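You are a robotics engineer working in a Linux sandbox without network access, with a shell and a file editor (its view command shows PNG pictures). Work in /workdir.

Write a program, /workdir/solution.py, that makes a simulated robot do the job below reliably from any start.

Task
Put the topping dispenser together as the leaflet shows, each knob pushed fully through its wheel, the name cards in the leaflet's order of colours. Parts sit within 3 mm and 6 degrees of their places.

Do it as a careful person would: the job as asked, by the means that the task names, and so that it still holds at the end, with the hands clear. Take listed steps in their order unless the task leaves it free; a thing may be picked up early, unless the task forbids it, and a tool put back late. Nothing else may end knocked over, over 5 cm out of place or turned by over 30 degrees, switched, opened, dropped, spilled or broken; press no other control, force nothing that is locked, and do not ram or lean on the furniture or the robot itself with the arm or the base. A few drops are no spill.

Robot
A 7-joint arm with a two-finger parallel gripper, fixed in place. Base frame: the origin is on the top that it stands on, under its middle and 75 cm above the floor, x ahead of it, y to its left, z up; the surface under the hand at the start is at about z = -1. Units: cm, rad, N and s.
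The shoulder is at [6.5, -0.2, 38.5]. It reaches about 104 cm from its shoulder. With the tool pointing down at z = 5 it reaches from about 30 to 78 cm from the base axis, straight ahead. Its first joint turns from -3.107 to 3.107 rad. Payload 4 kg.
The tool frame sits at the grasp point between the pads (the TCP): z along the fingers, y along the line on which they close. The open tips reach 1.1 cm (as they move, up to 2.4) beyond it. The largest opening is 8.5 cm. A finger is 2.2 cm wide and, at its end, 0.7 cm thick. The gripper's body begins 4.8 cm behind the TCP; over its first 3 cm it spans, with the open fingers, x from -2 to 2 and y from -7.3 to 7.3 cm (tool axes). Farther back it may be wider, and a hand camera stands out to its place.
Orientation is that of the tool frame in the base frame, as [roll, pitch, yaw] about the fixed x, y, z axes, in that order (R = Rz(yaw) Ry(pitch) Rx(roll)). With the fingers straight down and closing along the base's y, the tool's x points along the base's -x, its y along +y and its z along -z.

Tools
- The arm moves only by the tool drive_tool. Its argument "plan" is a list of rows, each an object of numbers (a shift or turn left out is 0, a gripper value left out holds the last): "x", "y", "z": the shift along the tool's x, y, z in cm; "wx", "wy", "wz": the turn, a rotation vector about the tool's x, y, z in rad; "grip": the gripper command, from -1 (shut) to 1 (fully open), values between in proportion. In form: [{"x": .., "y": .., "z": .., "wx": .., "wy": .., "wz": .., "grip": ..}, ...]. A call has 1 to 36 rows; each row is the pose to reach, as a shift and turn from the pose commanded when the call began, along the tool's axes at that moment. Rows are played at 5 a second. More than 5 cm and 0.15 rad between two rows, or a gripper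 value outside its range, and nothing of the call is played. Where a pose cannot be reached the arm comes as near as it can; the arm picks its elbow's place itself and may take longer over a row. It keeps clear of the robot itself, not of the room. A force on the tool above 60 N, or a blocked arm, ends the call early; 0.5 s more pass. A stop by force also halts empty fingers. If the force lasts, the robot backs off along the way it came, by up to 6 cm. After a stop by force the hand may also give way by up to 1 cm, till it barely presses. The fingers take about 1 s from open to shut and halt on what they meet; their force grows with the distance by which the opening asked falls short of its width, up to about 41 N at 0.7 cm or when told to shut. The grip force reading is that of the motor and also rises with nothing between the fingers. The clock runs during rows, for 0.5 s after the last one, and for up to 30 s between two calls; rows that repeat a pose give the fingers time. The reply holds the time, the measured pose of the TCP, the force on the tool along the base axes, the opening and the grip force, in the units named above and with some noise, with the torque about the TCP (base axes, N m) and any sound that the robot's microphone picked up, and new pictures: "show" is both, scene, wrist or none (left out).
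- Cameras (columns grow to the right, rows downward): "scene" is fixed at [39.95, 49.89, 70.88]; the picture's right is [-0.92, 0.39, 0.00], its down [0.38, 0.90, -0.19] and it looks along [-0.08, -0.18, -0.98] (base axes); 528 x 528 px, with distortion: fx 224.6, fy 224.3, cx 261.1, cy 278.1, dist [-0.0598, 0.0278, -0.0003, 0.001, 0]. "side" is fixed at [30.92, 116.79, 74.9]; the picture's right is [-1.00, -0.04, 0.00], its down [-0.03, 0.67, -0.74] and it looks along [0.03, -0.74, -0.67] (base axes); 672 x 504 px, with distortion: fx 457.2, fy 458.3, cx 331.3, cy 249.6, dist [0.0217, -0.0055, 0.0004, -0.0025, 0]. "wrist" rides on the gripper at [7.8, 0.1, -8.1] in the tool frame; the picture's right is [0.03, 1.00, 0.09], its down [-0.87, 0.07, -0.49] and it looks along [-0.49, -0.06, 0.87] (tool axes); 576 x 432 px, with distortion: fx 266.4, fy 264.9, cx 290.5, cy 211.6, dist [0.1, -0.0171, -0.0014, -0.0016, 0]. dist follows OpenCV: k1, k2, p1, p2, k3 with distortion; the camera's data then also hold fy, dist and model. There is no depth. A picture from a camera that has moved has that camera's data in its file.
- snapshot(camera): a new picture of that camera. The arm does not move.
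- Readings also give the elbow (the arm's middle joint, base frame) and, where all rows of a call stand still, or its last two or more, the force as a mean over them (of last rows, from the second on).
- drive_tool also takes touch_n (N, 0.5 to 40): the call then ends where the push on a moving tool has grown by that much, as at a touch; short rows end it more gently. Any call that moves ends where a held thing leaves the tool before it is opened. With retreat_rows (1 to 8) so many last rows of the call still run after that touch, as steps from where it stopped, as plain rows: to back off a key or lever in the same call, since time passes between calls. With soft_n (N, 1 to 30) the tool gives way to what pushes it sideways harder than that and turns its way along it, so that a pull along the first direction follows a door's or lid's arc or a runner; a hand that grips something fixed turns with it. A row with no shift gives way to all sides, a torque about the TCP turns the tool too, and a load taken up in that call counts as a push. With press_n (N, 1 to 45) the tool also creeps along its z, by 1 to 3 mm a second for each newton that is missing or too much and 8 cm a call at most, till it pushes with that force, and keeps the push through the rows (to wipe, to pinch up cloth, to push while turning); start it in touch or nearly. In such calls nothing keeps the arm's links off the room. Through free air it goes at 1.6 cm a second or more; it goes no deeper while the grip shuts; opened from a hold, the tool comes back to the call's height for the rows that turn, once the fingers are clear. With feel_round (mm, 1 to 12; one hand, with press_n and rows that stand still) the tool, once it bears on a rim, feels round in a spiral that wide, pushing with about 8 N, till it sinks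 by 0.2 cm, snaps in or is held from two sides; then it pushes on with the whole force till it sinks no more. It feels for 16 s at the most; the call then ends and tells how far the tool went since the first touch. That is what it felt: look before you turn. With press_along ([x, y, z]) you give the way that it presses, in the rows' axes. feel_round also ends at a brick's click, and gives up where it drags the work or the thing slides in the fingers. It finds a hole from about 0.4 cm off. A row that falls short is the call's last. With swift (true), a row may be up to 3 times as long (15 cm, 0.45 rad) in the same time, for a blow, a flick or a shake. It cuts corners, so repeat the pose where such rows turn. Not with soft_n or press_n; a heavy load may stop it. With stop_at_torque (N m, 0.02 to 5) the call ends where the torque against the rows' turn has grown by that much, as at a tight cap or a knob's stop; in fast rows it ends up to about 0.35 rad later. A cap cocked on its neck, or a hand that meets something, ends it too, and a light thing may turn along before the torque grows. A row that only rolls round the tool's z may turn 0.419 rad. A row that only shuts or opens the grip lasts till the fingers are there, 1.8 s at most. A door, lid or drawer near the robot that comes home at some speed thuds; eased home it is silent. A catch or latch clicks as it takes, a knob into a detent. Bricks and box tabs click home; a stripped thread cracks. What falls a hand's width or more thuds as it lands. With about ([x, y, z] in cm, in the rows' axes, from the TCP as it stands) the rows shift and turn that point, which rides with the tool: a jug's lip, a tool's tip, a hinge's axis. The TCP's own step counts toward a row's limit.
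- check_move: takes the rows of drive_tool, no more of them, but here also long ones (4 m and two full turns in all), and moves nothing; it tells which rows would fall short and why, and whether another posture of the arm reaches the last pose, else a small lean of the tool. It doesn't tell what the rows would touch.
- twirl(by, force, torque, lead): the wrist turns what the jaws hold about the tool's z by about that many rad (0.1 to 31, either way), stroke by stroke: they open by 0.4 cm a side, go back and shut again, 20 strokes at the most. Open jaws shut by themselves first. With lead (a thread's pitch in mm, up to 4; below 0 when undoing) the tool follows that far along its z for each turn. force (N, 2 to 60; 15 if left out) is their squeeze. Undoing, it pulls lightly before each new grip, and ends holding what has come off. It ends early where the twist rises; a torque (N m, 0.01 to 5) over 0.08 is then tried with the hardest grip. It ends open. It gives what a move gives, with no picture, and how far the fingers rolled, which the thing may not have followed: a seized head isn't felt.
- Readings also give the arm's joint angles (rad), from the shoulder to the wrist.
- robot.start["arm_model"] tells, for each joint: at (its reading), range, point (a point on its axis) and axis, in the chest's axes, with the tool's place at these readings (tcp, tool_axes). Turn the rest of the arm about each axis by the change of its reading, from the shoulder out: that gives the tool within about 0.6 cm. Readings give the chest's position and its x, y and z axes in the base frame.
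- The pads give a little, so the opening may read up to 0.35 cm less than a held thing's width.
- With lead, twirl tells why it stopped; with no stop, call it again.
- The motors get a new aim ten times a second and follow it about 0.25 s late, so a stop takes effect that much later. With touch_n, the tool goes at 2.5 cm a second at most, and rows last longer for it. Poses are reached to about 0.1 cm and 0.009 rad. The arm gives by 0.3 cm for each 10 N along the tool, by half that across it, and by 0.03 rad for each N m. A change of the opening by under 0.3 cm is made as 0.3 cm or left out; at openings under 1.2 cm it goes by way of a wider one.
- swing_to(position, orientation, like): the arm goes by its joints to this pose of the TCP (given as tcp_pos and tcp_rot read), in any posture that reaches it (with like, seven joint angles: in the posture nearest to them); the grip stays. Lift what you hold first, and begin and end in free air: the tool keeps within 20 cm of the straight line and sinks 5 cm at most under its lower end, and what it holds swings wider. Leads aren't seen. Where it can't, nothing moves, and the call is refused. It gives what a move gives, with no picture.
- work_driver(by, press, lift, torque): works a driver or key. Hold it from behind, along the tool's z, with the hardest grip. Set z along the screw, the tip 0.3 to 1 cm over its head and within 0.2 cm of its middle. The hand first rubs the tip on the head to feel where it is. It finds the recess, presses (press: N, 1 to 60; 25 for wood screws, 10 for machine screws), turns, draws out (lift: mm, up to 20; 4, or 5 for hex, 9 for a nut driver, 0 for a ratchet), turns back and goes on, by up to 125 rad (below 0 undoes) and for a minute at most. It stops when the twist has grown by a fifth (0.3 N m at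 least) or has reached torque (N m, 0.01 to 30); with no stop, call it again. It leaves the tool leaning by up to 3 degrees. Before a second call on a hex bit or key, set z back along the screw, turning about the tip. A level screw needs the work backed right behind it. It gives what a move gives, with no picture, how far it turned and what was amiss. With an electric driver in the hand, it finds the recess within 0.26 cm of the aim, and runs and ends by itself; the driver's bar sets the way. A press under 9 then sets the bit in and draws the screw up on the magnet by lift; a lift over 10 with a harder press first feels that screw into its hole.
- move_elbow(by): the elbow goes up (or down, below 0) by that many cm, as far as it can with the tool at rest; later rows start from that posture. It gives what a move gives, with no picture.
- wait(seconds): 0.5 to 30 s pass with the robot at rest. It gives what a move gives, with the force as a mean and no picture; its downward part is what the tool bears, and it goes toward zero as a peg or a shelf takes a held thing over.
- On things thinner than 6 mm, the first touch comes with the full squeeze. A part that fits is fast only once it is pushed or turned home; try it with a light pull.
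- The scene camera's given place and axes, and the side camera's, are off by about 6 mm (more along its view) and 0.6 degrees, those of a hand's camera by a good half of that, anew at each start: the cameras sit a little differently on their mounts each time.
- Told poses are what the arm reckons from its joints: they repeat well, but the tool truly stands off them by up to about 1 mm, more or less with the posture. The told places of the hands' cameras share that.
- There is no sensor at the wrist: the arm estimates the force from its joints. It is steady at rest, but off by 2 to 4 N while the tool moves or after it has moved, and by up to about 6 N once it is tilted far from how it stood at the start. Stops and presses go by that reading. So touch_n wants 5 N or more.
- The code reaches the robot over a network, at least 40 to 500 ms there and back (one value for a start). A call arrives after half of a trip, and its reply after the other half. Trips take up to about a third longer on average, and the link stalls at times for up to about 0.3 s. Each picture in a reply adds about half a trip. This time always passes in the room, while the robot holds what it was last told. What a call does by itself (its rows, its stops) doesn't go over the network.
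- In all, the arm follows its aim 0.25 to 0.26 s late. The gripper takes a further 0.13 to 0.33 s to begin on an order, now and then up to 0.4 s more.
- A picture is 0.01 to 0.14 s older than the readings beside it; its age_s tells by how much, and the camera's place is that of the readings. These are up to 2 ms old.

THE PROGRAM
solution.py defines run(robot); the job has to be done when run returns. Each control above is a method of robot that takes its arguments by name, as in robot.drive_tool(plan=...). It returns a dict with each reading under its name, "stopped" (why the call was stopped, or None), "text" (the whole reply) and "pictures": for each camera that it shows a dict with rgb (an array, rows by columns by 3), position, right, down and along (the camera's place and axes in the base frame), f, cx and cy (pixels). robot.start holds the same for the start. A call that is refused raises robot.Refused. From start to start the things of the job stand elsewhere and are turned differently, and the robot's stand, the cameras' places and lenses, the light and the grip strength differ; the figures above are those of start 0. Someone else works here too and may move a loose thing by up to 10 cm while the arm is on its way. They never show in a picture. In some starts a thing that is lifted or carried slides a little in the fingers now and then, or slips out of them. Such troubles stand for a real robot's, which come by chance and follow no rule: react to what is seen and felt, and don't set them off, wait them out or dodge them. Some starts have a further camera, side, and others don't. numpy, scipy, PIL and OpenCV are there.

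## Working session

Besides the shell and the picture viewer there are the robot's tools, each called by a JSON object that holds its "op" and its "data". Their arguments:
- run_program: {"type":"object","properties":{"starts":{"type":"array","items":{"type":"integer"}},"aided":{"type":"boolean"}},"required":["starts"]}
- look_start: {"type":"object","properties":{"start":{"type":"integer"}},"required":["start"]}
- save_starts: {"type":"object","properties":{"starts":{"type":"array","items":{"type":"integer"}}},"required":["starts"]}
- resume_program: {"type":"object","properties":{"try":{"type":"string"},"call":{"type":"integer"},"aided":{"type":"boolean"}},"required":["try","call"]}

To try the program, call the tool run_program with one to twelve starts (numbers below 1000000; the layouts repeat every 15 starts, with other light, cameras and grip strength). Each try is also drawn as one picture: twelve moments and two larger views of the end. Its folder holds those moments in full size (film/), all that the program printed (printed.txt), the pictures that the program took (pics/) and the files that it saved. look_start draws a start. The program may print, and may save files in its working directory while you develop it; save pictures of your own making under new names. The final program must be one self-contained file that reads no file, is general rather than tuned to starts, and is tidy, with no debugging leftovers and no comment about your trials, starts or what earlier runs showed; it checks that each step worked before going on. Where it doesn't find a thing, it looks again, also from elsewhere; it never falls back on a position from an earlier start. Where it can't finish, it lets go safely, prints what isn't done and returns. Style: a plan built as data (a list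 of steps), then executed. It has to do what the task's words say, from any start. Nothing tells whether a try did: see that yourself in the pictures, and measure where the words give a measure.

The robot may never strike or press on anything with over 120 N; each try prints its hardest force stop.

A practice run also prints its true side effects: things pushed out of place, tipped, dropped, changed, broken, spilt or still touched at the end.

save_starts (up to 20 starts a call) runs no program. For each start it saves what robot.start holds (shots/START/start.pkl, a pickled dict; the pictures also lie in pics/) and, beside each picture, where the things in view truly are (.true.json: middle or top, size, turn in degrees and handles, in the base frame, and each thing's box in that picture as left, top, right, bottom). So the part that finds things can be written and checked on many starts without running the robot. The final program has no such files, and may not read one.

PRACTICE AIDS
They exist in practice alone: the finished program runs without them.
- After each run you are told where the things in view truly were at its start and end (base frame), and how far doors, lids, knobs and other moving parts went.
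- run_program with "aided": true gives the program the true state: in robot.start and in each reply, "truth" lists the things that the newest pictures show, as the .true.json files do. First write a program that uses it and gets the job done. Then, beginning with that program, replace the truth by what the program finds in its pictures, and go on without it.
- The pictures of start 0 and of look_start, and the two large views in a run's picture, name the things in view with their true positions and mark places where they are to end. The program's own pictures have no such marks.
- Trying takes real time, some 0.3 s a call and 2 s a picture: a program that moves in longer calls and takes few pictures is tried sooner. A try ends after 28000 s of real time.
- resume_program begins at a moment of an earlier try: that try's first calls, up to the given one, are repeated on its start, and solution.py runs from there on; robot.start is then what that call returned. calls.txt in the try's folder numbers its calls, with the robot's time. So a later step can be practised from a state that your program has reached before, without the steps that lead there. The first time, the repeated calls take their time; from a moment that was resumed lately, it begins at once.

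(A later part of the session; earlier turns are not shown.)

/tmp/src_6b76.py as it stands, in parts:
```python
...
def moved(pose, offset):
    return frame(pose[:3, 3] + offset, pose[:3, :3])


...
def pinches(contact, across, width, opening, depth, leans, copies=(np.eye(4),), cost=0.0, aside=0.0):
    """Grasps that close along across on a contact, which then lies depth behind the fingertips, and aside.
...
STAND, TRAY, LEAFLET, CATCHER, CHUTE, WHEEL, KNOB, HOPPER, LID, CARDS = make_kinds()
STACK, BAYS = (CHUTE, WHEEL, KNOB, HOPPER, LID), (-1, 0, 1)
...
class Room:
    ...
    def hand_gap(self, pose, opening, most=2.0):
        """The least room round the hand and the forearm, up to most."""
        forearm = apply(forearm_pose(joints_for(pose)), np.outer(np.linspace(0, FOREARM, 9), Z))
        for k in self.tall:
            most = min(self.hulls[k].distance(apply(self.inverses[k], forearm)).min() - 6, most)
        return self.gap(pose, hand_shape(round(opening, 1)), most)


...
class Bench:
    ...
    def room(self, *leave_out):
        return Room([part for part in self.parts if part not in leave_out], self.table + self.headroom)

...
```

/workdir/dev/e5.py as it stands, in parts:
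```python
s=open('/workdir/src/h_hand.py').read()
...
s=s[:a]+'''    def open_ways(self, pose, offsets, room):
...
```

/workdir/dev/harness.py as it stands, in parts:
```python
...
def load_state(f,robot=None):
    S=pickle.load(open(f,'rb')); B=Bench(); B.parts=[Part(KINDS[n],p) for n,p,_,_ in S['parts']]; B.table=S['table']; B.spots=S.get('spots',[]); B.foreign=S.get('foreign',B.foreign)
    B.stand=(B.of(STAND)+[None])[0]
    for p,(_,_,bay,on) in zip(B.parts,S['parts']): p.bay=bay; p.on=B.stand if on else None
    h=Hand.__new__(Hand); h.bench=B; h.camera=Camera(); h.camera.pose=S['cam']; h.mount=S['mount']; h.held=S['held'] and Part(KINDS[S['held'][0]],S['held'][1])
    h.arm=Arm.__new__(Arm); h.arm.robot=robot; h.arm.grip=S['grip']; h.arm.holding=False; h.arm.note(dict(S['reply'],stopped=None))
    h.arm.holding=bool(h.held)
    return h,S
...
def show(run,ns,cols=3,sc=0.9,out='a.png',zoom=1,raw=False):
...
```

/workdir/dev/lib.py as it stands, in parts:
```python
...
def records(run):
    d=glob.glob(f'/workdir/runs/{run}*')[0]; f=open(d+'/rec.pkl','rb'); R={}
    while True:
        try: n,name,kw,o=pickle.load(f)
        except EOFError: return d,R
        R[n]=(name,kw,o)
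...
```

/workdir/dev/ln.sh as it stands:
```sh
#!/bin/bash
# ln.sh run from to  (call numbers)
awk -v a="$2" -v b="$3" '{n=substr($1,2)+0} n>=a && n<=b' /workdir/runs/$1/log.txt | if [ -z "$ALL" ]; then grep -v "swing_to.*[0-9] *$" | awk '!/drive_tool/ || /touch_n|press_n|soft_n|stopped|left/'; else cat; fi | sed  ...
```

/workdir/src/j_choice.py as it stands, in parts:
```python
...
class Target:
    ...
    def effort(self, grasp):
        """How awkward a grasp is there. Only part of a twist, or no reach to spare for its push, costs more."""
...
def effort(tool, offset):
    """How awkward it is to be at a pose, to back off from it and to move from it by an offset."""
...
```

{"op": "run_program", "data": {"starts": [50,54,64,66,67,70,72,74]}}

```text
start 50: the program ran to its end; ended at 1959 s after 766 calls; force stops 0; side effects: none; picture: runs/050_start50/film.png
truly, at the start (base frame, cm): topping dispenser stand middle [30.9, -1.0, 3.6], turned 49.0 degrees; crumb catcher middle [47.5, -15.8, 0.1], turned 27.0 degrees; granola name card middle [55.0, 13.4, 1.4], turned -133.0 degrees; wheel chute middle [46.6, 15.7, 2.6], turned 61.0 degrees; portion wheel middle [51.3, 22.8, 1.3], turned 40.0 degrees; dispenser knob middle [60.1, 9.8, 1.5], turned 59.0 degrees; topping hopper middle [19.3, -46.3, 5.0], turned 45.0 degrees; hopper lid middle [29.6, -36.3, 0.9], turned 40.0 degrees; raisins name card middle [60.2, 18.9, 1.4], turned -133.0 degrees; wheel chute middle [63.6, -2.4, 2.6], turned 13.0 degrees; portion wheel middle [72.5, -1.1, 1.3], turned 23.0 degrees; dispenser knob middle [65.1, 14.3, 1.5], turned 47.0 degrees; topping hopper middle [10.6, -36.7, 5.0], turned 62.0 degrees; hopper lid middle [23.2, -26.2, 0.9],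 turned 35.0 degrees; almonds name card middle [65.5, 24.4, 1.4], turned -133.0 degrees; wheel chute middle [81.3, 8.0, 2.6], turned 48.0 degrees
truly, at the end (base frame, cm): topping dispenser stand middle [30.7, -0.8, 3.6], turned 48.0 degrees; crumb catcher middle [31.6, -1.7, 0.7], turned 48.0 degrees; granola name card middle [27.7, -12.1, 7.6], turned -132.0 degrees; wheel chute middle [29.7, 0.0, 9.6], turned 49.0 degrees; portion wheel middle [22.9, -7.8, 11.4], turned 60.0 degrees; dispenser knob middle [24.1, -8.8, 11.3], turned 49.0 degrees; topping hopper middle [36.8, 7.9, 18.0], turned 49.0 degrees; hopper lid middle [36.8, 7.9, 24.6], turned 49.0 degrees; raisins name card middle [34.6, -4.3, 7.6], turned -132.0 degrees; wheel chute middle [22.9, -7.8, 9.6], turned 48.0 degrees; portion wheel middle [36.7, 7.9, 11.4], turned 52.0 degrees; dispenser knob middle [30.9, -0.9, 11.3], turned 49.0 degrees; topping hopper middle [29.7, 0.1, 18.0], turned 49.0 degrees; hopper lid middle [29.8, 0.0, 24.6], turned 48.0 degrees; almonds name card middle [41.5, 3.6, 7.6], turned -132.0 degrees; wheel chute middle [36.7, 7.9, 9.6], turned 49.0 degrees
[82] crumb catcher (middle): the fingers didn't close on it

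start 54: the program ran to its end; ended at 1989 s after 756 calls; force stops 0; side effects: none; picture: runs/050_start54/film.png
truly, at the start (base frame, cm): topping dispenser stand middle [24.9, 18.4, 3.8], turned 79.0 degrees; crumb catcher middle [45.4, 23.7, 0.3], turned 95.0 degrees; granola name card middle [22.5, 61.5, 1.6], turned 113.0 degrees; wheel chute middle [46.1, 43.3, 2.8], turned 97.0 degrees; portion wheel middle [20.1, 45.9, 1.5], turned 107.0 degrees; dispenser knob middle [34.2, 48.8, 1.7], turned 80.0 degrees; topping hopper middle [56.3, -14.8, 5.2], turned 97.0 degrees; hopper lid middle [51.3, 3.0, 1.1], turned 101.0 degrees; raisins name card middle [25.5, 54.5, 1.6], turned -66.0 degrees; wheel chute middle [9.9, 43.5, 2.8], turned 119.0 degrees; portion wheel middle [43.0, 55.3, 1.5], turned 85.0 degrees; dispenser knob middle [32.3, 57.0, 1.7], turned 111.0 degrees; topping hopper middle [42.1, -18.6, 5.2], turned 85.0 degrees; hopper lid middle [39.6, -0.5, 1.1], turned 121.0 degrees; almonds name card middle [28.5, 47.5, 1.6], turned 113.0 degrees; wheel chute middle [44.2, 64.3, 2.8], turned 68.0 degrees
truly, at the end (base frame, cm): topping dispenser stand middle [24.6, 18.5, 3.8], turned 79.0 degrees; crumb catcher middle [25.8, 18.3, 0.9], turned 79.0 degrees; granola name card middle [23.8, 62.1, 0.8], turned -64.0 degrees; wheel chute middle [23.4, 18.7, 9.8], turned 81.0 degrees; portion wheel middle [25.2, 29.0, 11.5], turned -101.0 degrees; dispenser knob middle [23.1, 8.0, 11.6], turned 81.0 degrees; topping hopper middle [23.4, 18.6, 18.2], turned 81.0 degrees; hopper lid middle [23.5, 18.5, 24.8], turned 81.0 degrees; raisins name card middle [25.1, 54.2, 1.6], turned -65.0 degrees; wheel chute middle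 [21.4, 8.3, 9.8], turned 79.0 degrees; portion wheel middle [23.4, 18.7, 11.7], turned -102.0 degrees; dispenser knob middle [25.0, 18.5, 11.6], turned 92.0 degrees; topping hopper middle [25.3, 28.9, 18.2], turned 79.0 degrees; hopper lid middle [25.3, 28.9, 24.8], turned 79.0 degrees; almonds name card middle [28.1, 47.2, 1.6], turned 114.0 degrees; wheel chute middle [25.3, 29.0, 9.8], turned 79.0 degrees
[689] orange card (left): it isn't where it was
[705] orange card (left): it has slid too far in the fingers
[723] orange card (left): no grasp brings it there
[731] orange card (left): no grasp brings it there
[739] orange card (left): no grasp brings it there
[747] orange card (left): no grasp brings it there
RuntimeError('NOT DONE orange card (left) no grasp brings it there')

start 64: the program ran to its end; ended at 2342 s after 935 calls; force stops 0; side effects: none; picture: runs/050_start64/film.png
truly, at the start (base frame, cm): topping dispenser stand middle [26.3, 23.4, 3.9], turned 89.0 degrees; crumb catcher middle [47.1, 16.3, 0.4], turned 82.0 degrees; granola name card middle [33.7, 58.0, 1.7], turned 88.0 degrees; wheel chute middle [25.2, 45.9, 2.9], turned 72.0 degrees; portion wheel middle [51.7, 46.0, 1.7], turned 84.0 degrees; dispenser knob middle [39.8, 51.4, 1.9], turned 61.0 degrees; topping hopper middle [48.6, -21.2, 5.4], turned 93.0 degrees; hopper lid middle [50.5, -7.3, 1.3], turned 76.0 degrees; raisins name card middle [33.9, 65.6, 1.7], turned 88.0 degrees; wheel chute middle [56.2, 52.7, 2.9], turned 78.0 degrees; portion wheel middle [20.9, 56.6, 1.7], turned 68.0 degrees; dispenser knob middle [39.7, 56.6, 1.9], turned 85.0 degrees; topping hopper middle [38.0, -16.7, 5.4], turned 79.0 degrees; hopper lid middle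 [38.6, -4.2, 1.3], turned 75.0 degrees; almonds name card middle [33.4, 50.4, 1.7], turned -92.0 degrees; wheel chute middle [26.9, 66.5, 2.9], turned 83.0 degrees
truly, at the end (base frame, cm): topping dispenser stand middle [26.1, 23.4, 3.9], turned 89.0 degrees; crumb catcher middle [27.3, 23.4, 1.0], turned 89.0 degrees; granola name card middle [31.0, 12.8, 7.9], turned 88.0 degrees; wheel chute middle [24.7, 23.4, 9.9], turned 89.0 degrees; portion wheel middle [24.5, 13.0, 11.8], turned 90.0 degrees; dispenser knob middle [26.1, 13.0, 11.7], turned 90.0 degrees; topping hopper middle [25.0, 33.9, 18.3], turned 87.0 degrees; hopper lid middle [24.9, 33.9, 24.9], turned 87.0 degrees; raisins name card middle [31.2, 23.3, 7.9], turned -91.0 degrees; wheel chute middle [25.0, 34.0, 9.9], turned 88.0 degrees; portion wheel middle [24.8, 23.4, 11.8], turned 102.0 degrees; dispenser knob middle [26.3, 23.4, 11.7], turned 89.0 degrees; topping hopper middle [24.5, 12.9, 18.3], turned -91.0 degrees; hopper lid middle [24.6, 23.4, 24.9], turned 89.0 degrees; almonds name card middle [31.4, 33.8, 7.9], turned -91.0 degrees; wheel chute middle [24.5, 12.9, 9.9], turned 89.0 degrees
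[426] knob (right): it can't be made out between the fingers
[568] hopper (middle): it slipped out of the fingers
[698] lid (right): it didn't go in
[835] purple card (middle): it has slid too far in the fingers

start 66: the program ran to its end; ended at 1773 s after 768 calls; force stops 0; side effects: none; picture: runs/050_start66/film.png
truly, at the start (base frame, cm): topping dispenser stand middle [38.2, 5.9, 4.2], turned 72.0 degrees; crumb catcher middle [50.8, -8.2, 0.7], turned 54.0 degrees; granola name card middle [62.2, 36.3, 2.0], turned -115.0 degrees; wheel chute middle [49.8, 27.9, 3.2], turned 45.0 degrees; portion wheel middle [72.3, 12.4, 1.9], turned 99.0 degrees; dispenser knob middle [62.8, 21.0, 2.1], turned 40.0 degrees; topping hopper middle [36.1, -42.0, 5.6], turned 37.0 degrees; hopper lid middle [41.6, -29.1, 1.5], turned 60.0 degrees; raisins name card middle [55.9, 22.5, 2.0], turned -115.0 degrees; wheel chute middle [53.4, 36.3, 3.2], turned 54.0 degrees; portion wheel middle [77.8, 17.3, 1.9], turned 50.0 degrees; dispenser knob middle [65.7, 25.8, 2.1], turned 75.0 degrees; topping hopper middle [21.5, -36.5, 5.6], turned 55.0 degrees; hopper lid middle [27.4, -23.4, 1.5], turned 69.0 degrees; almonds name card middle [59.0, 29.4, 2.0], turned -115.0 degrees; wheel chute middle [58.6, 44.1, 3.2], turned 31.0 degrees
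truly, at the end (base frame, cm): topping dispenser stand middle [38.1, 6.0, 4.2], turned 72.0 degrees; crumb catcher middle [39.2, 5.5, 1.3], turned 72.0 degrees; granola name card middle [39.8, -5.6, 8.2], turned 72.0 degrees; wheel chute middle [36.8, 6.4, 10.2], turned 71.0 degrees; portion wheel middle [33.7, -3.5, 12.0], turned 73.0 degrees; dispenser knob middle [41.3, 16.0, 12.0], turned 73.0 degrees; topping hopper middle [33.6, -3.6, 18.6], turned 74.0 degrees; hopper lid middle [36.7, 6.4, 25.2], turned 70.0 degrees; raisins name card middle [42.9, 4.4, 8.2], turned -108.0 degrees; wheel chute middle [33.6, -3.6, 10.2], turned 73.0 degrees; portion wheel middle [36.8, 6.3, 12.0], turned 71.0 degrees; dispenser knob middle [35.1, -4.0, 11.9], turned 73.0 degrees; topping hopper middle [39.9, 16.6, 18.6], turned 73.0 degrees; hopper lid middle [39.9, 16.6, 25.2], turned 73.0 degrees; almonds name card middle [46.1, 14.4, 8.2], turned -108.0 degrees; wheel chute middle [40.0, 16.5, 10.2], turned 73.0 degrees
[684] purple card (middle): it slipped out of the fingers

start 67: the program ran to its end; ended at 1738 s after 785 calls; force stops 0; side effects: none; picture: runs/050_start67/film.png
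truly, at the start (base frame, cm): topping dispenser stand middle [32.8, 15.6, 3.5], turned 81.0 degrees; crumb catcher middle [49.2, 14.8, 0.0], turned 91.0 degrees; granola name card middle [31.9, 54.5, 1.3], turned -84.0 degrees; wheel chute middle [51.6, 49.6, 2.5], turned 91.0 degrees; portion wheel middle [25.1, 59.7, 1.2], turned 93.0 degrees; dispenser knob middle [39.6, 39.0, 1.4], turned 106.0 degrees; topping hopper middle [48.6, -24.5, 4.9], turned 62.0 degrees; hopper lid middle [48.9, -7.0, 0.8], turned 98.0 degrees; raisins name card middle [33.5, 39.3, 1.3], turned -83.0 degrees; wheel chute middle [25.1, 47.9, 2.5], turned 95.0 degrees; portion wheel middle [26.7, 40.4, 1.2], turned 91.0 degrees; dispenser knob middle [39.3, 47.6, 1.4], turned 96.0 degrees; topping hopper middle [35.4, -22.5, 4.9], turned 87.0 degrees; hopper lid middle [36.2, -8.2, 0.8], turned 93.0 degrees; almonds name card middle [32.7, 46.9, 1.3], turned -84.0 degrees; wheel chute middle [51.6, 40.6, 2.5], turned 79.0 degrees
truly, at the end (base frame, cm): topping dispenser stand middle [32.6, 15.6, 3.5], turned 81.0 degrees; crumb catcher middle [33.8, 15.4, 0.6], turned 81.0 degrees; granola name card middle [36.1, 4.4, 7.5], turned -99.0 degrees; wheel chute middle [31.3, 15.8, 9.5], turned 81.0 degrees; portion wheel middle [31.3, 15.8, 11.3], turned 81.0 degrees; dispenser knob middle [31.2, 5.3, 11.3], turned 80.0 degrees; topping hopper middle [31.2, 15.8, 17.9], turned 81.0 degrees; hopper lid middle [31.2, 15.8, 24.5], turned 81.0 degrees; raisins name card middle [37.7, 14.8, 7.5], turned -99.0 degrees; wheel chute middle [33.0, 26.3, 9.5], turned 81.0 degrees; portion wheel middle [29.7, 5.5, 11.3], turned 79.0 degrees; dispenser knob middle [32.8, 15.6, 11.2], turned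 81.0 degrees; topping hopper middle [33.0, 26.2, 17.9], turned 81.0 degrees; hopper lid middle [33.0, 26.3, 24.5], turned 81.0 degrees; almonds name card middle [39.3, 25.2, 7.5], turned -99.0 degrees; wheel chute middle [29.7, 5.5, 9.5], turned 81.0 degrees
[520] hopper (middle): it isn't where it was
[560] hopper (left): it can't be made out between the fingers
[585] hopper (left): it isn't where it was

start 70: the program ran to its end; ended at 1782 s after 714 calls; force stops 0; side effects: none; picture: runs/050_start70/film.png
truly, at the start (base frame, cm): topping dispenser stand middle [37.4, -6.7, 3.7], turned 56.0 degrees; crumb catcher middle [44.4, -25.1, 0.2], turned 39.0 degrees; granola name card middle [70.4, 9.6, 1.5], turned -150.0 degrees; wheel chute middle [64.5, -15.1, 2.7], turned 31.0 degrees; portion wheel middle [53.6, 9.7, 1.4], turned 13.0 degrees; dispenser knob middle [67.7, 1.1, 1.6], turned 39.0 degrees; topping hopper middle [19.7, -49.5, 5.1], turned 54.0 degrees; hopper lid middle [27.7, -40.9, 1.0], turned 31.0 degrees; raisins name card middle [77.0, 13.4, 1.5], turned -150.0 degrees; wheel chute middle [57.3, 19.1, 2.7], turned 48.0 degrees; portion wheel middle [74.0, -13.0, 1.4], turned 30.0 degrees; dispenser knob middle [73.8, 3.8, 1.6], turned 30.0 degrees; topping hopper middle [10.0, -40.4, 5.1], turned 24.0 degrees; hopper lid middle [18.6, -31.5, 1.0], turned 49.0 degrees; almonds name card middle [63.8, 5.8, 1.5], turned -150.0 degrees; wheel chute middle [72.9, 22.9, 2.7], turned 33.0 degrees
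truly, at the end (base frame, cm): topping dispenser stand middle [37.3, -6.6, 3.7], turned 56.0 degrees; crumb catcher middle [38.2, -7.3, 0.8], turned 56.0 degrees; granola name card middle [35.5, -18.2, 7.7], turned 56.0 degrees; wheel chute middle [36.2, -5.8, 9.7], turned 56.0 degrees; portion wheel middle [36.2, -5.7, 11.5], turned 56.0 degrees; dispenser knob middle [31.5, -15.4, 11.5], turned 55.0 degrees; topping hopper middle [42.2, 2.9, 18.1], turned 56.0 degrees; hopper lid middle [36.1, -5.7, 24.7], turned 55.0 degrees; raisins name card middle [41.5, -9.6, 7.7], turned 56.0 degrees; wheel chute middle [30.2, -14.5, 9.7], turned 56.0 degrees; portion wheel middle [30.2, -14.5, 11.6], turned 55.0 degrees; dispenser knob middle [37.4, -6.6, 11.4], turned 56.0 degrees; topping hopper middle [36.2, -5.8, 18.1], turned 55.0 degrees; hopper lid middle [42.2, 2.9, 24.7], turned 56.0 degrees; almonds name card middle [47.4, -0.9, 7.7], turned -124.0 degrees; wheel chute middle [42.1, 2.8, 9.7], turned 56.0 degrees

start 72: the program ran to its end; ended at 2257 s after 881 calls; force stops 0; side effects: none; picture: runs/050_start72/film.png
truly, at the start (base frame, cm): topping dispenser stand middle [36.2, 3.7, 3.8], turned 40.0 degrees; crumb catcher middle [55.0, -9.5, 0.3], turned 55.0 degrees; granola name card middle [63.4, 36.0, 1.6], turned -124.0 degrees; wheel chute middle [74.6, 17.9, 2.8], turned 69.0 degrees; portion wheel middle [56.2, 40.6, 1.6], turned 50.0 degrees; dispenser knob middle [61.2, 20.5, 1.8], turned 56.0 degrees; topping hopper middle [31.1, -45.9, 5.3], turned 62.0 degrees; hopper lid middle [39.2, -33.6, 1.2], turned 49.0 degrees; raisins name card middle [59.2, 29.7, 1.6], turned 55.0 degrees; wheel chute middle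 [52.0, 33.2, 2.8], turned 47.0 degrees; portion wheel middle [82.0, 28.8, 1.6], turned 36.0 degrees; dispenser knob middle [64.8, 26.1, 1.8], turned 26.0 degrees; topping hopper middle [17.4, -35.4, 5.3], turned 73.0 degrees; hopper lid middle [28.7, -27.0, 1.2], turned 42.0 degrees; almonds name card middle [55.0, 23.4, 1.6], turned 56.0 degrees; wheel chute middle [69.9, 11.0, 2.8], turned 61.0 degrees
truly, at the end (base frame, cm): topping dispenser stand middle [36.1, 3.9, 3.8], turned 40.0 degrees; crumb catcher middle [36.8, 2.9, 0.9], turned 40.0 degrees; granola name card middle [31.4, -6.8, 7.8], turned 40.0 degrees; wheel chute middle [43.2, 11.7, 9.8], turned 41.0 degrees; portion wheel middle [27.2, -1.8, 11.7], turned 48.0 degrees; dispenser knob middle [28.2, -3.0, 11.6], turned 41.0 degrees; topping hopper middle [43.1, 11.7, 18.2], turned 41.0 degrees; hopper lid middle [27.2, -1.9, 24.8], turned 40.0 degrees; raisins name card middle [39.4, 0.0, 7.8], turned 40.0 degrees; wheel chute middle [27.2, -1.9, 9.8], turned 40.0 degrees; portion wheel middle [43.1, 11.7, 11.7], turned 44.0 degrees; dispenser knob middle [36.3, 3.8, 11.6], turned 48.0 degrees; topping hopper middle [35.2, 5.1, 18.2], turned 40.0 degrees; hopper lid middle [35.2, 5.1, 24.8], turned 40.0 degrees; almonds name card middle [47.4, 6.8, 7.8], turned 40.0 degrees; wheel chute middle [35.2, 4.9, 9.8], turned 40.0 degrees
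[57] crumb catcher (middle): it slipped out of the fingers
[718] orange card (left): it has slid too far in the fingers

start 74: the program ran to its end; ended at 2613 s after 961 calls; force stops 0; side effects: none; picture: runs/050_start74/film.png
truly, at the start (base frame, cm): topping dispenser stand middle [22.5, 20.6, 4.0], turned 105.0 degrees; crumb catcher middle [39.7, 18.6, 0.5], turned 100.0 degrees; granola name card middle [27.1, 50.2, 1.8], turned -82.0 degrees; wheel chute middle [11.9, 46.4, 3.0], turned 108.0 degrees; portion wheel middle [14.1, 54.2, 1.8], turned 97.0 degrees; dispenser knob middle [33.2, 50.3, 2.0], turned 111.0 degrees; topping hopper middle [48.6, -19.6, 5.5], turned 109.0 degrees; hopper lid middle [46.5, -4.9, 1.4], turned 106.0 degrees; raisins name card middle [26.1, 57.7, 1.8], turned 96.0 degrees; wheel chute middle [32.5, 39.8, 3.0], turned 45.0 degrees; portion wheel middle [8.8, 64.8, 1.8], turned 58.0 degrees; dispenser knob middle [32.7, 58.6, 2.0], turned 98.0 degrees; topping hopper middle [32.0, -18.2, 5.5], turned 105.0 degrees; hopper lid middle [33.2, -3.4, 1.4], turned 81.0 degrees; almonds name card middle [25.1, 65.2, 1.8], turned -82.0 degrees; wheel chute middle [46.3, 44.1, 3.0], turned 91.0 degrees
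truly, at the end (base frame, cm): topping dispenser stand middle [22.4, 20.5, 4.0], turned 105.0 degrees; crumb catcher middle [23.5, 20.8, 1.1], turned 105.0 degrees; granola name card middle [30.0, 11.6, 8.0], turned -75.0 degrees; wheel chute middle [21.0, 20.3, 10.0], turned 105.0 degrees; portion wheel middle [23.7, 10.1, 11.9], turned 106.0 degrees; dispenser knob middle [25.2, 10.5, 11.8], turned 106.0 degrees; topping hopper middle [21.0, 20.2, 18.4], turned 105.0 degrees; hopper lid middle [18.5, 30.4, 25.0], turned 105.0 degrees; raisins name card middle [27.3, 21.8, 8.0], turned 105.0 degrees; wheel chute middle [23.7, 10.1, 10.0], turned 105.0 degrees; portion wheel middle [21.0, 20.3, 11.8], turned 105.0 degrees; dispenser knob middle [22.5, 20.7, 11.8], turned 105.0 degrees; topping hopper middle [23.7, 10.2, 18.4], turned 105.0 degrees; hopper lid middle [21.1, 20.2, 25.0], turned 105.0 degrees; almonds name card middle [24.7, 32.0, 8.0], turned 105.0 degrees; wheel chute middle [18.5, 30.4, 10.0], turned 105.0 degrees
[511] hopper (right): it slipped out of the fingers
[628] hopper (middle): it wasn't found
```

```bash
cd /workdir; W=170 dev/ln.sh 050_start54 684 724; sed -n 150,180p src/f_kinds.py
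```

```text
[685 stand 0.8 -0.02 -0.01 0 / 0 0 -0.1
[685 host 0.75 0.03 -0.03 0 / 0.1 0 0.3
[685 measure lid (left) 0.65 -0.05 0.01 -0.03 / 0.1 0.1 0.2
[685 STEP 18 orange card (left) 07:20:36
[685 take orange card [22.5 61.4 -0.1] tilt 25 w 5.6
[689 settle orange card 0.9 -0.14 0.77 -0.03 / -0.3 0.1 0.8
[689 TROUBLE in grip it isn't where it was
[689 look_again [21.8 61. 1.5]
[698 settle tray 0.78 -0.10 0.54 -0.03 / 0.1 0.2 0.9
[698 settle purple card 0.94 -0.11 0.47 -0.01 / -0.2 -0.2 0.6
[698 settle teal card 0.87 -0.09 0.69 0.02 / -0.3 0 0.1
[698 leads orange card 4 [(1.01, [21.7, 61.1, 1.6]), (1.01, [21.7, 61.1, 1.6]), (0.99, [21.8, 61.1, 1.6])] cpu 176
[698 accept orange card [21.7 61.1 1.6] up [ 0. -0. 1.]
[698 take orange card [21.7 61.1 -0.1] tilt 25 w 5.6
[701 settle orange card 0.88 -0.07 0.04 0 / 0 0.2 -0.6
[702 3 t9 [21.2 60.71 3.82] F [0.1, 1.8, 2.1] w 6.48 0.1 
[705 held 0.87 0.05 0 0.02 / 0 -5.4 0.0
[705 TROUBLE in advance it has slid too far in the fingers
[705 lay_down [21.7 60.9 -0.1]
[710 4 t15 [22.2 61.17 6.91] F [-0.6, -0.3, 0.0] w 5.62 16.9 
[711 held 0.87 0.02 0 0.01 / 0 -0.8 0.0
[712 9 t8 [22.21 61.24 4.93] F [0.0, -0.2, 0.0] w 5.62 17.6 stopped in row 9: TOUCH
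[714 look_again [21.2 60.8 6.4]
[723 settle tray 0.76 -0.01 -0.08 0.03 / 0.5 0.4 -0.1
[723 settle purple card 0.94 0.02 -0.03 -0.02 / 0.1 0 -0.1
[723 settle teal card 0.89 -0.03 -0.03 0 / -0.1 0.1 0.4
[723 settle orange card 0 0 0 0 / 0 0.0 0.0
[723 leads orange card 4 [(1.05, [23.9, 62.1, -0.2]), (1.04, [23.8, 62.1, 0.8]), (1.04, [23.8, 62.1, 0.8])] cpu 183
[723 accept orange card [23.9 62.1 -0.2] up [0.01 1. 0. ]
[723 TROUBLE in advance no grasp brings it there
[723 look_again [23.9 62.1 -0.2]

    shape = hopper_shape()
    hopper = Kind("hopper", shape, Shape([box(3.25, 3.25, (0, 2)), box(4.3, 4.3, (2, HOPPER_TOP))]), range(0, 360, 15),
                  lying(shape, upright, turn(X, quarter), turn(X, half)), twins=turns(Z, 4), glances=3, margin=0.3,
                  grasps=pinches(-4.15 * Y + 10 * Z, Y, 0.3, 2.6, 1.5, range(-50, 51, 10), turns(Z, 4))
                  + pinches(0 * Z, X, 6.5, 8.0, 0.75, range(90, 271, 15), turns(Z, 4)[:2], cost=1.0),
                  host=chute, seat=(0, 0, CHUTE_TOP - COLLAR_DEPTH), way_in=(0, 0, COLLAR_DEPTH), standoff=3.0)

    shape = lid_shape()
    lid = Kind("lid", shape, Shape([box(4.4, 4.4, (0, 1.3)), box(1.2, 1.2, (1.3, 3.3))]), range(0, 360, 15),
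               lying(shape, upright, turn(X, half - 24 * DEG)), twins=turns(Z, 4),
               grasps=pinches(2.7 * Z, X, 2.4, 4.4, 0.85, range(-56, 57, 8), turns(Z, 36)[:18]),
               host=hopper, seat=(0, 0, HOPPER_TOP - LIP), way_in=(0, 0, LIP))

    cards, hull = {}, Shape([box(2.8, 0.2, (0, 1.5)), box(2.1, 0.2, (0, 3.4))], 0.2)
    for colour, rgb in CARD_COLOURS.items():
        shape = card_shape(rgb)
        cards[colour] = Kind(colour + " card", shape, hull, range(0, 360, 12), lying(shape, turn(X, quarter), upright),
                             twins=turns(Z, 2), margin=0.1, grasps=card_grasps(), squeeze=0.3, count=1,
                             host=stand, seat=(0, SLOT_Y, RAIL_TOP - 1.2), way_in=(0, 0, 1.2), play=0.07)
    return stand, tray, leaflet, catcher, chute, wheel, knob, hopper, lid, cards


STAND, TRAY, LEAFLET, CATCHER, CHUTE, WHEEL, KNOB, HOPPER, LID, CARDS = make_kinds()
STACK, BAYS = (CHUTE, WHEEL, KNOB, HOPPER, LID), (-1, 0, 1)
BEFORE_STAND = Shape([box(17, (-14, -7), (0, 1))])
DOORSTEP = Kind("room to work in", BEFORE_STAND, BEFORE_STAND, range(0))
ROBOT_PIECES = [prism(polygon(11, 12), 2, (-2, 7)), box((-10, 12.5), (-12.5, 21.7), (7, 11)),
                prism(polygon(5.2, 8) + SHOULDER[:2], 2, (11, 33)), prism(polygon(3.5, 8) + (-4.5, 17.2), 2, (11, 90))]
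ROBOT = Kind("robot", Shape([Piece(piece.corners, finish=VAGUE) for piece in ROBOT_PIECES]), Shape(ROBOT_PIECES, 2),
             range(0), margin=0.8)
```

```bash
cd /workdir; sed -n 1,100p src/f_kinds.py; sed -n 78,122p src/c_parts.py; ALL=1 W=170 dev/ln.sh 050_start54 702 714; cd dev; python - <<'E'
from harness import *
show('050_start54',[701,705,711,715,717,719],cols=3,sc=0.8)
E
```

```text
# ----------------------------------------------------------------------------------------------
# How each kind of thing lies, is taken and goes in
# ----------------------------------------------------------------------------------------------

@dataclass(eq=False)
class Grasp:
    pose: np.ndarray  # of the tool, in the thing's frame
    width: float  # on which the fingers close
    opening: float  # with which they come
    cost: float  # 0.5 or more for a grasp that serves only to lay the thing down another way


def pinches(contact, across, width, opening, depth, leans, copies=(np.eye(4),), cost=0.0, aside=0.0):
    """Grasps that close along across on a contact, which then lies depth behind the fingertips, and aside.

    The fingers point down, leaned about the line on which they close by each of the leans (degrees).
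    """
    grasps = []
    for lean, side, copy in itertools.product(leans, (1, -1), copies):
        along = rotation(across * lean * DEG) @ -Z
        pose = frame(contact - (tip_reach(width) - depth) * along, np.c_[np.cross(side * across, along), side * across, along])
        grasps.append(Grasp(copy @ pose @ shift(-aside), width, opening, cost))
    return grasps


def pokes(contact, leans):
    """Tool poses at which the edge of the shut fingertips, leading along y, touches a contact."""
    edge = np.array([1.1, 0, tip_reach(0) - 0.45])
    return [frame(contact) @ turn(X, lean * DEG) @ turn(Z, math.pi / 2) @ POINTING_DOWN @ frame(-edge) @ side
            for lean in leans for side in turns(Z, 2)]


def lying(shape, *attitudes):
    """Each attitude, raised so that the shape rests on z = 0."""
    return [moved(attitude, -Z * apply(attitude, shape.corners)[:, 2].min()) for attitude in attitudes]


def both(first, second):
    return [a @ b for a in first for b in second]


def card_grasps():
    """A card is taken by its edges, upright or off the table, or where these can't be reached, by its faces."""
    def depth(lean):
        """With it the fingers just clear the table that the card lies on."""
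        sine, cosine = abs(math.sin(lean * DEG)), math.cos(lean * DEG)
        return (0.08 - max(0.65 * sine, 1.1 * sine - 0.45 * cosine)) / cosine

    faces = both(turns(Z, 2), [shift(z=1.7) @ turn(X, math.pi / 2)])
    grasps = pinches(2.75 * Z, X, 5.6, 6.4, 0.7, range(-60, 61, 5))
    for lean, height in ((35, 1.05), (45, 1.55), (55, 1.9)):
        grasps += pinches(height * Z, X, 5.6, 6.4, depth(90 - lean), (-lean, lean), cost=0.4)
    for lean, off in itertools.product((0, 25, -25), (0, 0.9, -0.9)):
        for contact, across, width in ((off * Y, X, 5.6), (2 * off * X, Y, 3.4)):
            grasps += pinches(contact, across, width, width + 0.8, depth(lean), [lean], faces, cost=0.5 + abs(off))
    return grasps + pinches(2.9 * Z, Y, 0.4, 2.0, 0.5, (-20, 0, 20), cost=1.0)


@dataclass(eq=False)
class Kind:
    name: str
    shape: Shape
    hull: Shape  # what others keep clear of
    yaws: range  # degrees at which a search tries it
    rests: list = field(default_factory=lambda: [np.eye(4)])  # how it can lie on the table; the usual way first
    sign: Shape = None  # what a search looks for, if not all of it
    lookalikes: list = field(default_factory=lambda: [np.eye(4)])  # turns that a search doesn't tell apart
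    twins: list = field(default_factory=lambda: [np.eye(4)])  # turns that leave it as it is
    glances: int = 2  # in how many views a search tries each spot
    wobble: float = 0.3  # degrees by which it may lie off level
    margin: float = 0.4
    grasps: list = ()
    squeeze: float = 1.0  # cm by which the opening asked falls short of its width
    count: int = 3
    host: "Kind" = None
    seat: tuple = (0, 0, 0)  # its place in the host's frame
    way_in: tuple = (0, 0, 0)  # from where it is let go to where it is just free of the host
    short: tuple = (0, 0, 0)  # from its place to where it is let go; the rest is a push
    play: float = 0.1  # its room to each side as it goes in
    standoff: float = 0.5  # the least distance from the host at which it doesn't hide it
    twist: float = 0.0  # by how much it is turned to and fro about its y axis as it goes in
    pushes: list = ()  # tool poses at which the shut fingers touch it for that push
    last_grasps: list = ()  # grasps that leave the fingers room to drive it the rest of the way
    slack: float = math.inf  # how far it may slide out of the fingers and still be put in

    @property
    def outward(self):
        """The axis of its seat along which it comes out."""
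        return unit(np.array(self.way_in, float)).round()


def nearest_twin(kind, pose, goal):
    return min(kind.twins, key=lambda twin: apart(pose @ twin, goal)[1])


def make_kinds():
    quarter, half = math.pi / 2, math.pi
    every_lean, some_leans, upright = range(-180, 180, 15), range(-45, 46, 15), np.eye(4)
    stand = Kind("stand", stand_shape(), Shape([box(17, 4.6, (0, STAND_TOP)), box(17, (-7.2, 0), (6.2, RAIL_TOP)),

def card_shape(colour):
    return Shape([box(2.8, 0.2, (0, 3.4), colour, SHINY)], 0.2)


def tray_shape():
    return Shape([box(11.5, (-12.2, -1), (0, 0.6), BLUE), box(11.5, 1, (0, 1.7), BLUE),
                  box(10.5, (-4.9, -4), (0.6, 1.8), BLUE)], 0.8)


def on_leaflet(pieces):
    return [piece.placed(LEAFLET_PAGE) for piece in pieces]


def leaflet_shape(x=20.7, y=(0, 30.2)):
    return Shape(on_leaflet([box(x, y, (-0.2, 0), WHITE, SHINY), box((1.3, 19.7), (3.1, 8), (0, 0.01), DARK)]), 0.8)


def tip_reach(opening):
    """How far the fingertips stand beyond the TCP."""
    return 1.1 + math.sqrt(32.66 - (opening / 2 - 0.62) ** 2) - math.sqrt(32.66 - (4.25 - 0.62) ** 2)


def fingers(opening):
    tip, half = tip_reach(opening), opening / 2
    pad = [(x * side, tip - z) for side in (-1, 1) for x, z in ((1.1, 3.75), (1.1, 0.45), (0.65, 0))]
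    back = [(half + 0.65, tip - 0.4), (half + 1.35, tip - 1.1), (half + 1.35, tip - 4), (half + 0.65, tip - 4)]
    link = [(half - 0.1, tip - 3.8), (half + 1.4, tip - 3.8), (half + 3.1, tip - 4.6), (6.3 + half / 4.25, -7.5),
            (6.3 + half / 4.25, -9.5), (0.3, -9.5)]
    return mirrored([prism(pad, 1, (half, half + 0.65), (0.2, 0.2, 0.2)), prism(back, 0, 1.1, finish=VAGUE),
                     prism(link, 0, 2, finish=VAGUE)], Y) + [box(2, 4, (-11, -4.8), finish=VAGUE)]


@functools.lru_cache(maxsize=None)
def finger_shape(opening):
    return Shape(fingers(opening), 0.25)


@functools.lru_cache(maxsize=None)
def hand_shape(opening):
    """The fingers, the gripper's body, its cameras and the wrist."""
    return Shape([Piece(piece.corners) for piece in fingers(opening)]
                 + [prism(polygon(4.0, 8), 2, (-16, -8.8)), prism(polygon(5.0, 8), 2, (-35, -16)),
                    box((3, 10.3), 1.8, (-12.5, -8.3)), box((3.5, 8), 4.6, (-17.5, -14.3)),
                    box((-5.6, -2.9), 2, (-12.6, -8.3))], 1.2)
[702 3 t9 [21.2 60.71 3.82] F [0.1, 1.8, 2.1] w 6.48 0.1 
[703 2 [21.17 60.7 3.84] F [0.0, 1.7, 2.4] w 5.62 17.3 
[704 5 [21.18 60.81 6.36] F [-0.6, 1.2, 2.4] w 5.62 17.0 
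[705 held 0.87 0.05 0 0.02 / 0 -5.4 0.0
[705 TROUBLE in advance it has slid too far in the fingers
[705 lay_down [21.7 60.9 -0.1]
[706 2 [21.88 60.89 13.03] F [-0.8, 1.4, 2.2] w 5.62 17.0 
[707 31 [22.18 61.12 13. ] F [-1.4, 0.0, 0.1] w 5.62 17.2 
[708 5 [22.19 61.16 12.97] F [-0.2, -0.2, 0.5] w 5.62 17.4 
[709 swing_to 0 [22.22 61.14 12.97] F [-0.7, 0.0, -0.1] w 5.62 17.8 
[710 4 t15 [22.2 61.17 6.91] F [-0.6, -0.3, 0.0] w 5.62 16.9 
[711 held 0.87 0.02 0 0.01 / 0 -0.8 0.0
[712 9 t8 [22.21 61.24 4.93] F [0.0, -0.2, 0.0] w 5.62 17.6 stopped in row 9: TOUCH
[713 2 [22.15 61.13 4.92] F [0.3, -0.3, -0.6] w 6.34 0.1 
[714 5 [24.23 62.01 11.54] F [-1.0, -0.3, 0.8] w 6.34 0.1 
[714 look_again [21.2 60.8 6.4]Traceback (most recent call last):
  File "<stdin>", line 2, in <module>
  File "/workdir/dev/harness.py", line 98, in show
    h,v=scene_at(r,n); P=h.bench.parts+[h.held]*bool(h.held)
        ~~~~~~~~^^^^^
  File "/workdir/dev/harness.py", line 89, in scene_at
    d,R=records(run); h,S=load_state(f'{d}/mine/{n:03d}.pkl'); p=picture(d,R,n)
                          ~~~~~~~~~~^^^^^^^^^^^^^^^^^^^^^^^^^
  File "/workdir/dev/harness.py", line 12, in load_state
    S=pickle.load(open(f,'rb')); B=Bench(); B.parts=[Part(KINDS[n],p) for n,p,_,_ in S['parts']]; B.table=S['table']; B.spots=S.get('spots',[]); B.foreign=S.get('foreign',B.foreign)
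                  ~~~~^^^^^^^^
FileNotFoundError: [Errno 2] No such file or directory: '/workdir/runs/050_start54/mine/715.pkl'
```

```bash
cd /workdir/dev; ls ../runs/050_start54/mine | grep "^7[012].*png" | tr '\n' ' '; python - <<'E'
from harness import *
d,R=records('050_start54'); print(R[712][2]['text'][:700]); print(R[712][2]['stopped']); print([round(np.linalg.norm([r['x'],r['y'],r['z']]),2) for r in R[712][1]['plan']])
ns=[int(f[-7:-4]) for f in sorted(glob.glob(d+'/mine/7[012]*.png'))]
show('050_start54',ns[:6],cols=3,sc=0.9)
E
grep -n "ON_TRAY" ../src/*.py
```

```text
701.png 705.png 711.png 717.png 719.png 721.png 723.png 725.png 727.png 729.png time: 1883.1
tcp_pos: [22.21, 61.24, 4.93]
tcp_rot: [-3.138, 0.328, 0.417]
force: [0.0, -0.2, 0.0]
moment: [-0.12, -0.15, 0.01]
gripper_width: 5.62
grip_force: 17.6
joint angles: [1.196, 1.368, -0.012, 0.621, -0.222, 1.391, -0.716]
elbow: [21.6, 38.09, 47.0]
joints allow a turn about the tool's z of: [2.443, -4.014]
chest position: [-0.01, 0.0, 38.49]
chest axes: [[1.0, 0.0, 0.0], [0.0, 1.0, 0.0], [0.0, 0.0, 1.0]]
stopped in row 9: the force on the tool changed by as much as was asked; the commanded pose now lies on the row's line, as far along as the tool got
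stopped in row 9: the force on the tool changed by as much as was asked; the commanded pose now lies on the row's line, as far along as the tool got
[np.float64(0.32), np.float64(0.65), np.float64(0.97), np.float64(1.29), np.float64(1.63), np.float64(1.97), np.float64(2.31), np.float64(2.65), np.float64(2.99)]
../src/i_survey.py:7:ON_TABLE, ON_TRAY = [TRAY, CATCHER, LID, CHUTE, WHEEL, HOPPER], [*CARDS.values(), KNOB]
../src/i_survey.py:37:        for kind in ON_TRAY:
../src/i_survey.py:71:        for part in [part for part in bench.parts if part.kind in ON_TABLE + ON_TRAY and part.on is None]:
../src/i_survey.py:144:                for tray in self.bench.of(TRAY) if kind in ON_TRAY]
../src/i_survey.py:181:        for kind in filter(bench.missing, ON_TABLE + ON_TRAY):
../src/i_survey.py:189:        return not any(map(bench.missing, ON_TABLE + ON_TRAY))
../src/k_job.py:268:        if transfer.part.kind in (CATCHER, *ON_TRAY):
```

View /workdir/v/a.png

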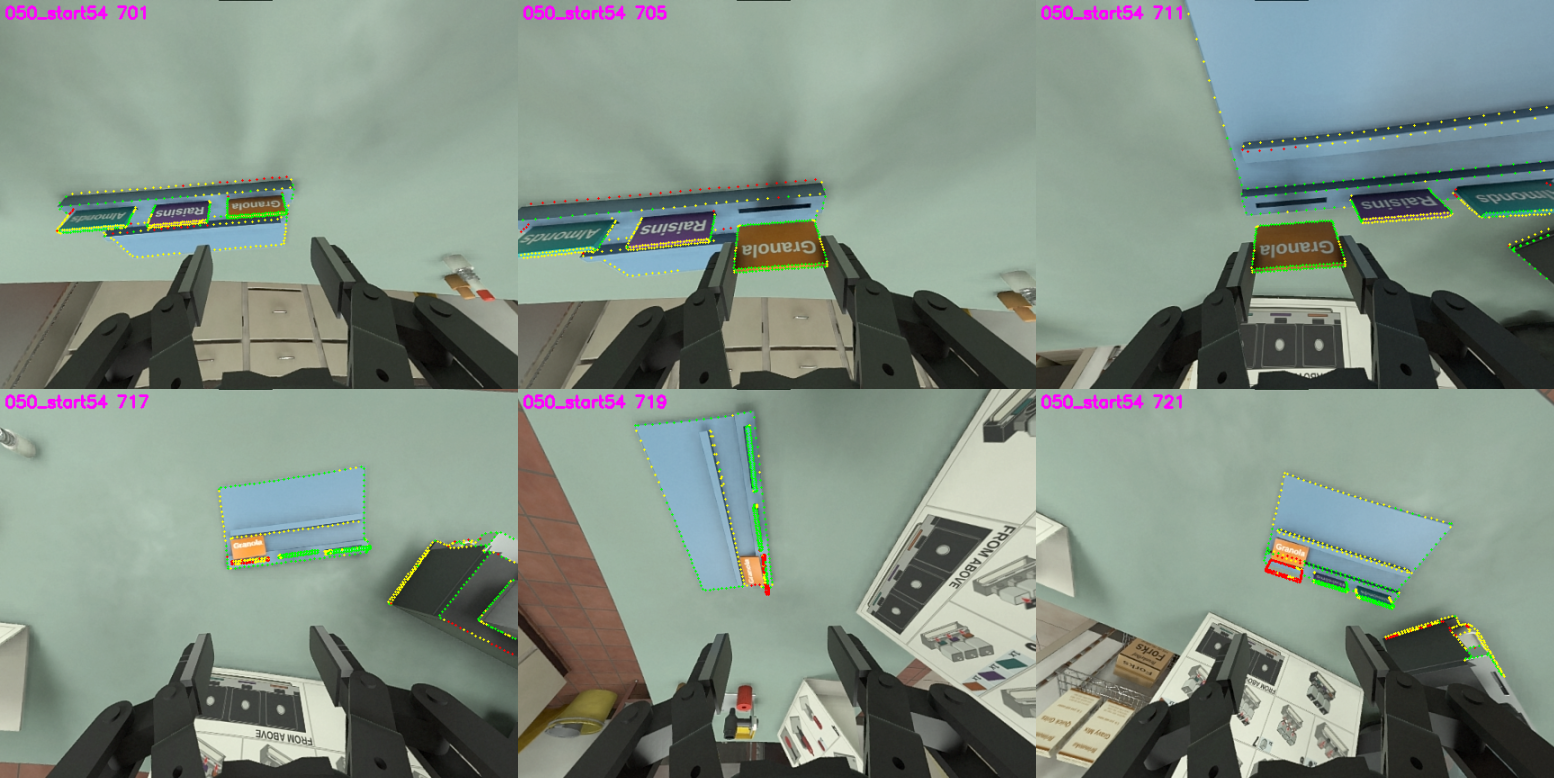

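```bash
cd /workdir/dev; python - <<'E'
from harness import *
import re
for d in sorted(glob.glob('/workdir/runs/04[469]_*')+glob.glob('/workdir/runs/050_*')):
    on=False; out=[]
    for l in open(d+'/log.txt'):
        if ' take ' in l:
            on='card' in l
            if on: out.append('|t'+l.split('tilt')[1].split()[0])
        if on and '  held' in l:
            v=l.split('held')[1].split()
            if abs(float(v[6]))>1.5 or abs(float(v[3]))>0.1: out.append(f'{v[1]},{v[3]},{v[6]}')
        if on and 'TROUBLE' in l: out.append('!'+' '.join(l.split()[5:9]))
        if on and 'inserted' in l and int(l.split('probes')[1].split()[0])>1: out.append('p'+l.split('probes')[1].split()[0])
    if out: print(d[-2:],*out)
for run,k in (('050_start54',None),('050_start64',None),('050_start72',None),('050_start50',None),('050_start74',None)):
    k=[int(l.split('STEP')[1].split()[0]) for l in open(f'/workdir/runs/{run}/log.txt') if 'STEP' in l and 'card' in l][0]
    h,S=load_state(f'/workdir/runs/{run}/mine/step{k}.pkl'); B=h.bench; K=CARDS['orange']; room=B.room()
    for bay in BAYS:
        seat=B.seat(K,bay); s=[]
        for side in (0,1):
            t=''
            for lean in range(-60,61,3):
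                g=pinches(2.75*Z,X,5.6,6.4,0.7,[lean])[side]; tool=seat@g.pose
                e=effort(tool,4.2*Z); gap=min(room.hand_gap(moved(tool,z*Z),6.3) for z in (0,2,4.2))
                t+='.' if e==math.inf and gap<0 else 'e' if e==math.inf else 'g' if gap<0 else 'O'
            s.append(t)
        print(run[-2:],f'{bay:2d}',*s)
E
```

```text
38 |t0 -0.02,0.16,-1.2 !it didn't go in |t1 -0.02,0.14,-1.4 -0.01,0.23,-0.0 !it didn't go in |t0 !it isn't where it |t0 0.21,0.05,-12.6 !it didn't go in |t0 0.03,-0.01,-4.0 !it didn't go in |t0 !it didn't go in |t1 0.05,-0.00,2.7 -0.02,-0.00,1.8 0.01,0.00,-1.6 !it didn't go in |t0 !it isn't where it |t0 0.11,0.01,-1.6 |t45 !it didn't go in |t45 !it didn't go in |t0 !it didn't go in |t0 -0.02,-0.00,-1.8 !it didn't go in |t0
45 |t24 0.15,0.23,-0.8 |t10 -0.03,0.01,-1.8 |t5 0.04,0.00,-1.9
46 |t25 |t25 |t10
50 |t9 0.01,0.01,-2.8 0.03,0.39,-0.0 0.04,-0.00,-2.0 p6 |t0 0.04,-0.00,-2.4 p2 |t0
51 |t20 -0.01,0.14,-1.6 -0.04,-0.00,2.2 |t35 -0.03,0.03,-1.6 p2 |t15
52 |t25 0.03,0.01,-1.9 |t25 -0.03,-0.27,1.5 p2 |t25 0.01,0.02,-1.9
53 |t25 |t25 |t25 0.19,0.41,-0.3
54 |t25 |t25 |t25 0.11,-0.02,-2.0
55 |t25 p2 |t25 |t25
45 |t25 |t25 0.01,0.02,-2.2 |t25 0.00,0.02,-1.7 0.14,0.35,-1.6
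57 |t25 0.03,0.01,-2.0 |t25 0.04,0.01,-2.3 0.16,0.50,-0.2 |t25 0.10,0.26,-0.2
58 |t25 |t25 |t25
59 |t25 -0.05,0.03,-1.9 |t25 -0.01,0.03,-2.0 !it slipped out of |t0 |t55 |t25 -0.01,0.17,-1.5
60 |t25 |t25 |t25 !it isn't where it |t25
38 |t25 -0.04,0.14,-1.7 |t25 |t25 0.02,0.02,-2.1
46 |t25 |t25 -0.05,0.05,-5.2 !it has slid too 0.13,0.38,-0.6 |t35 p2 |t24 -0.01,-0.02,1.8 0.02,0.01,-1.7
56 |t25 |t25 |t25 -0.01,0.02,-1.6
61 |t25 |t25 p5 |t25 -0.05,0.04,-1.6
62 |t25 |t25 |t25 -0.00,0.09,-2.1
63 |t25 |t25 |t25
50 |t24 -0.03,0.03,-2.0 p2 |t25 0.17,0.32,0.5 |t25 -0.02,-0.02,2.2 0.02,0.00,-1.8 -0.01,-0.02,2.0 p2
54 |t25 !it isn't where it |t25 0.05,0.02,-5.4 !it has slid too !no grasp brings it !no grasp brings it !no grasp brings it !no grasp brings it
64 |t25 -0.00,-0.04,3.4 0.13,0.32,-0.4 |t25 0.08,0.01,-6.1 !it has slid too |t11 |t55 -0.18,0.19,1.2 |t25
66 |t25 |t25 !it slipped out of |t25 |t26 0.04,0.17,0.1
67 |t25 0.26,0.35,-0.9 |t25 -0.01,0.11,-1.2 |t25
70 |t25 p2 |t25 p2 |t25 -0.05,0.04,-1.8
72 |t25 0.06,0.01,-3.2 !it has slid too !it slipped out of |t55 -0.34,0.22,4.0 |t25 |t25
74 |t25 0.03,0.01,-2.2 |t25 -0.03,0.03,-1.6 |t25 -0.01,0.02,-1.6
54 -1 ......................gggg........eeeeeee ......................ggggggOOOOOOOOOOOOO
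54  0 .................gggggggggggggggg.eeeeeee .................gggggggggggOOOOOOOOOOOOO
54  1 ggggggg....gggggggggggggggggggggggOOOOOOO ...........gggggggggggggggggOOOOOOOOOOOOO
64 -1 ...................ggggggg........eeeeeee ...................gggggggggOOOOOOOOOOOOO
64  0 ............ggggggggggggggggggggggOOOOOOO ............ggggggggggggggggOOOOOOOOOOOOO
64  1 ggggg.....ggggggggggggggggggggggggOOOOOOO ..........ggggggggggggggggggOOOOOOOOOOOOO
72 -1 ....................ggggggg.......eeeeeee ....................ggggggggOOOOOOOOOOOOO
72  0 ...........gggggggggggggggggggggggOOOOOOO ...........gggggggggggggggggOOOOOOOOOOOOO
72  1 gggggggg..ggggggggggggggggggggggggOOOOOOO ...ggggg..ggggggggggggggggggOOOOOOOOOOOOO
50 -1 ..................................eeeeeee .....................gggggggOOOOOOOOOOOOO
50  0 ..................ggggggggg.......eeeeeee ..................ggggggggggOOOOOOOOOOOOO
50  1 ...........gggggggggggggggggggggggOOOOOOO ...........gggggggggggggggggOOOOOOOOOOOOO
74 -1 ..................................eeeeeee ....................ggggggggOOOOOOOOOOOOO
74  0 .................gggggggggg.......eeeeeee .................gggggggggggOOOOOOOOOOOOO
74  1 ...........gggggggggggggggggggggggOOOOOOO ...........gggggggggggggggggOOOOOOOOOOOOO
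```

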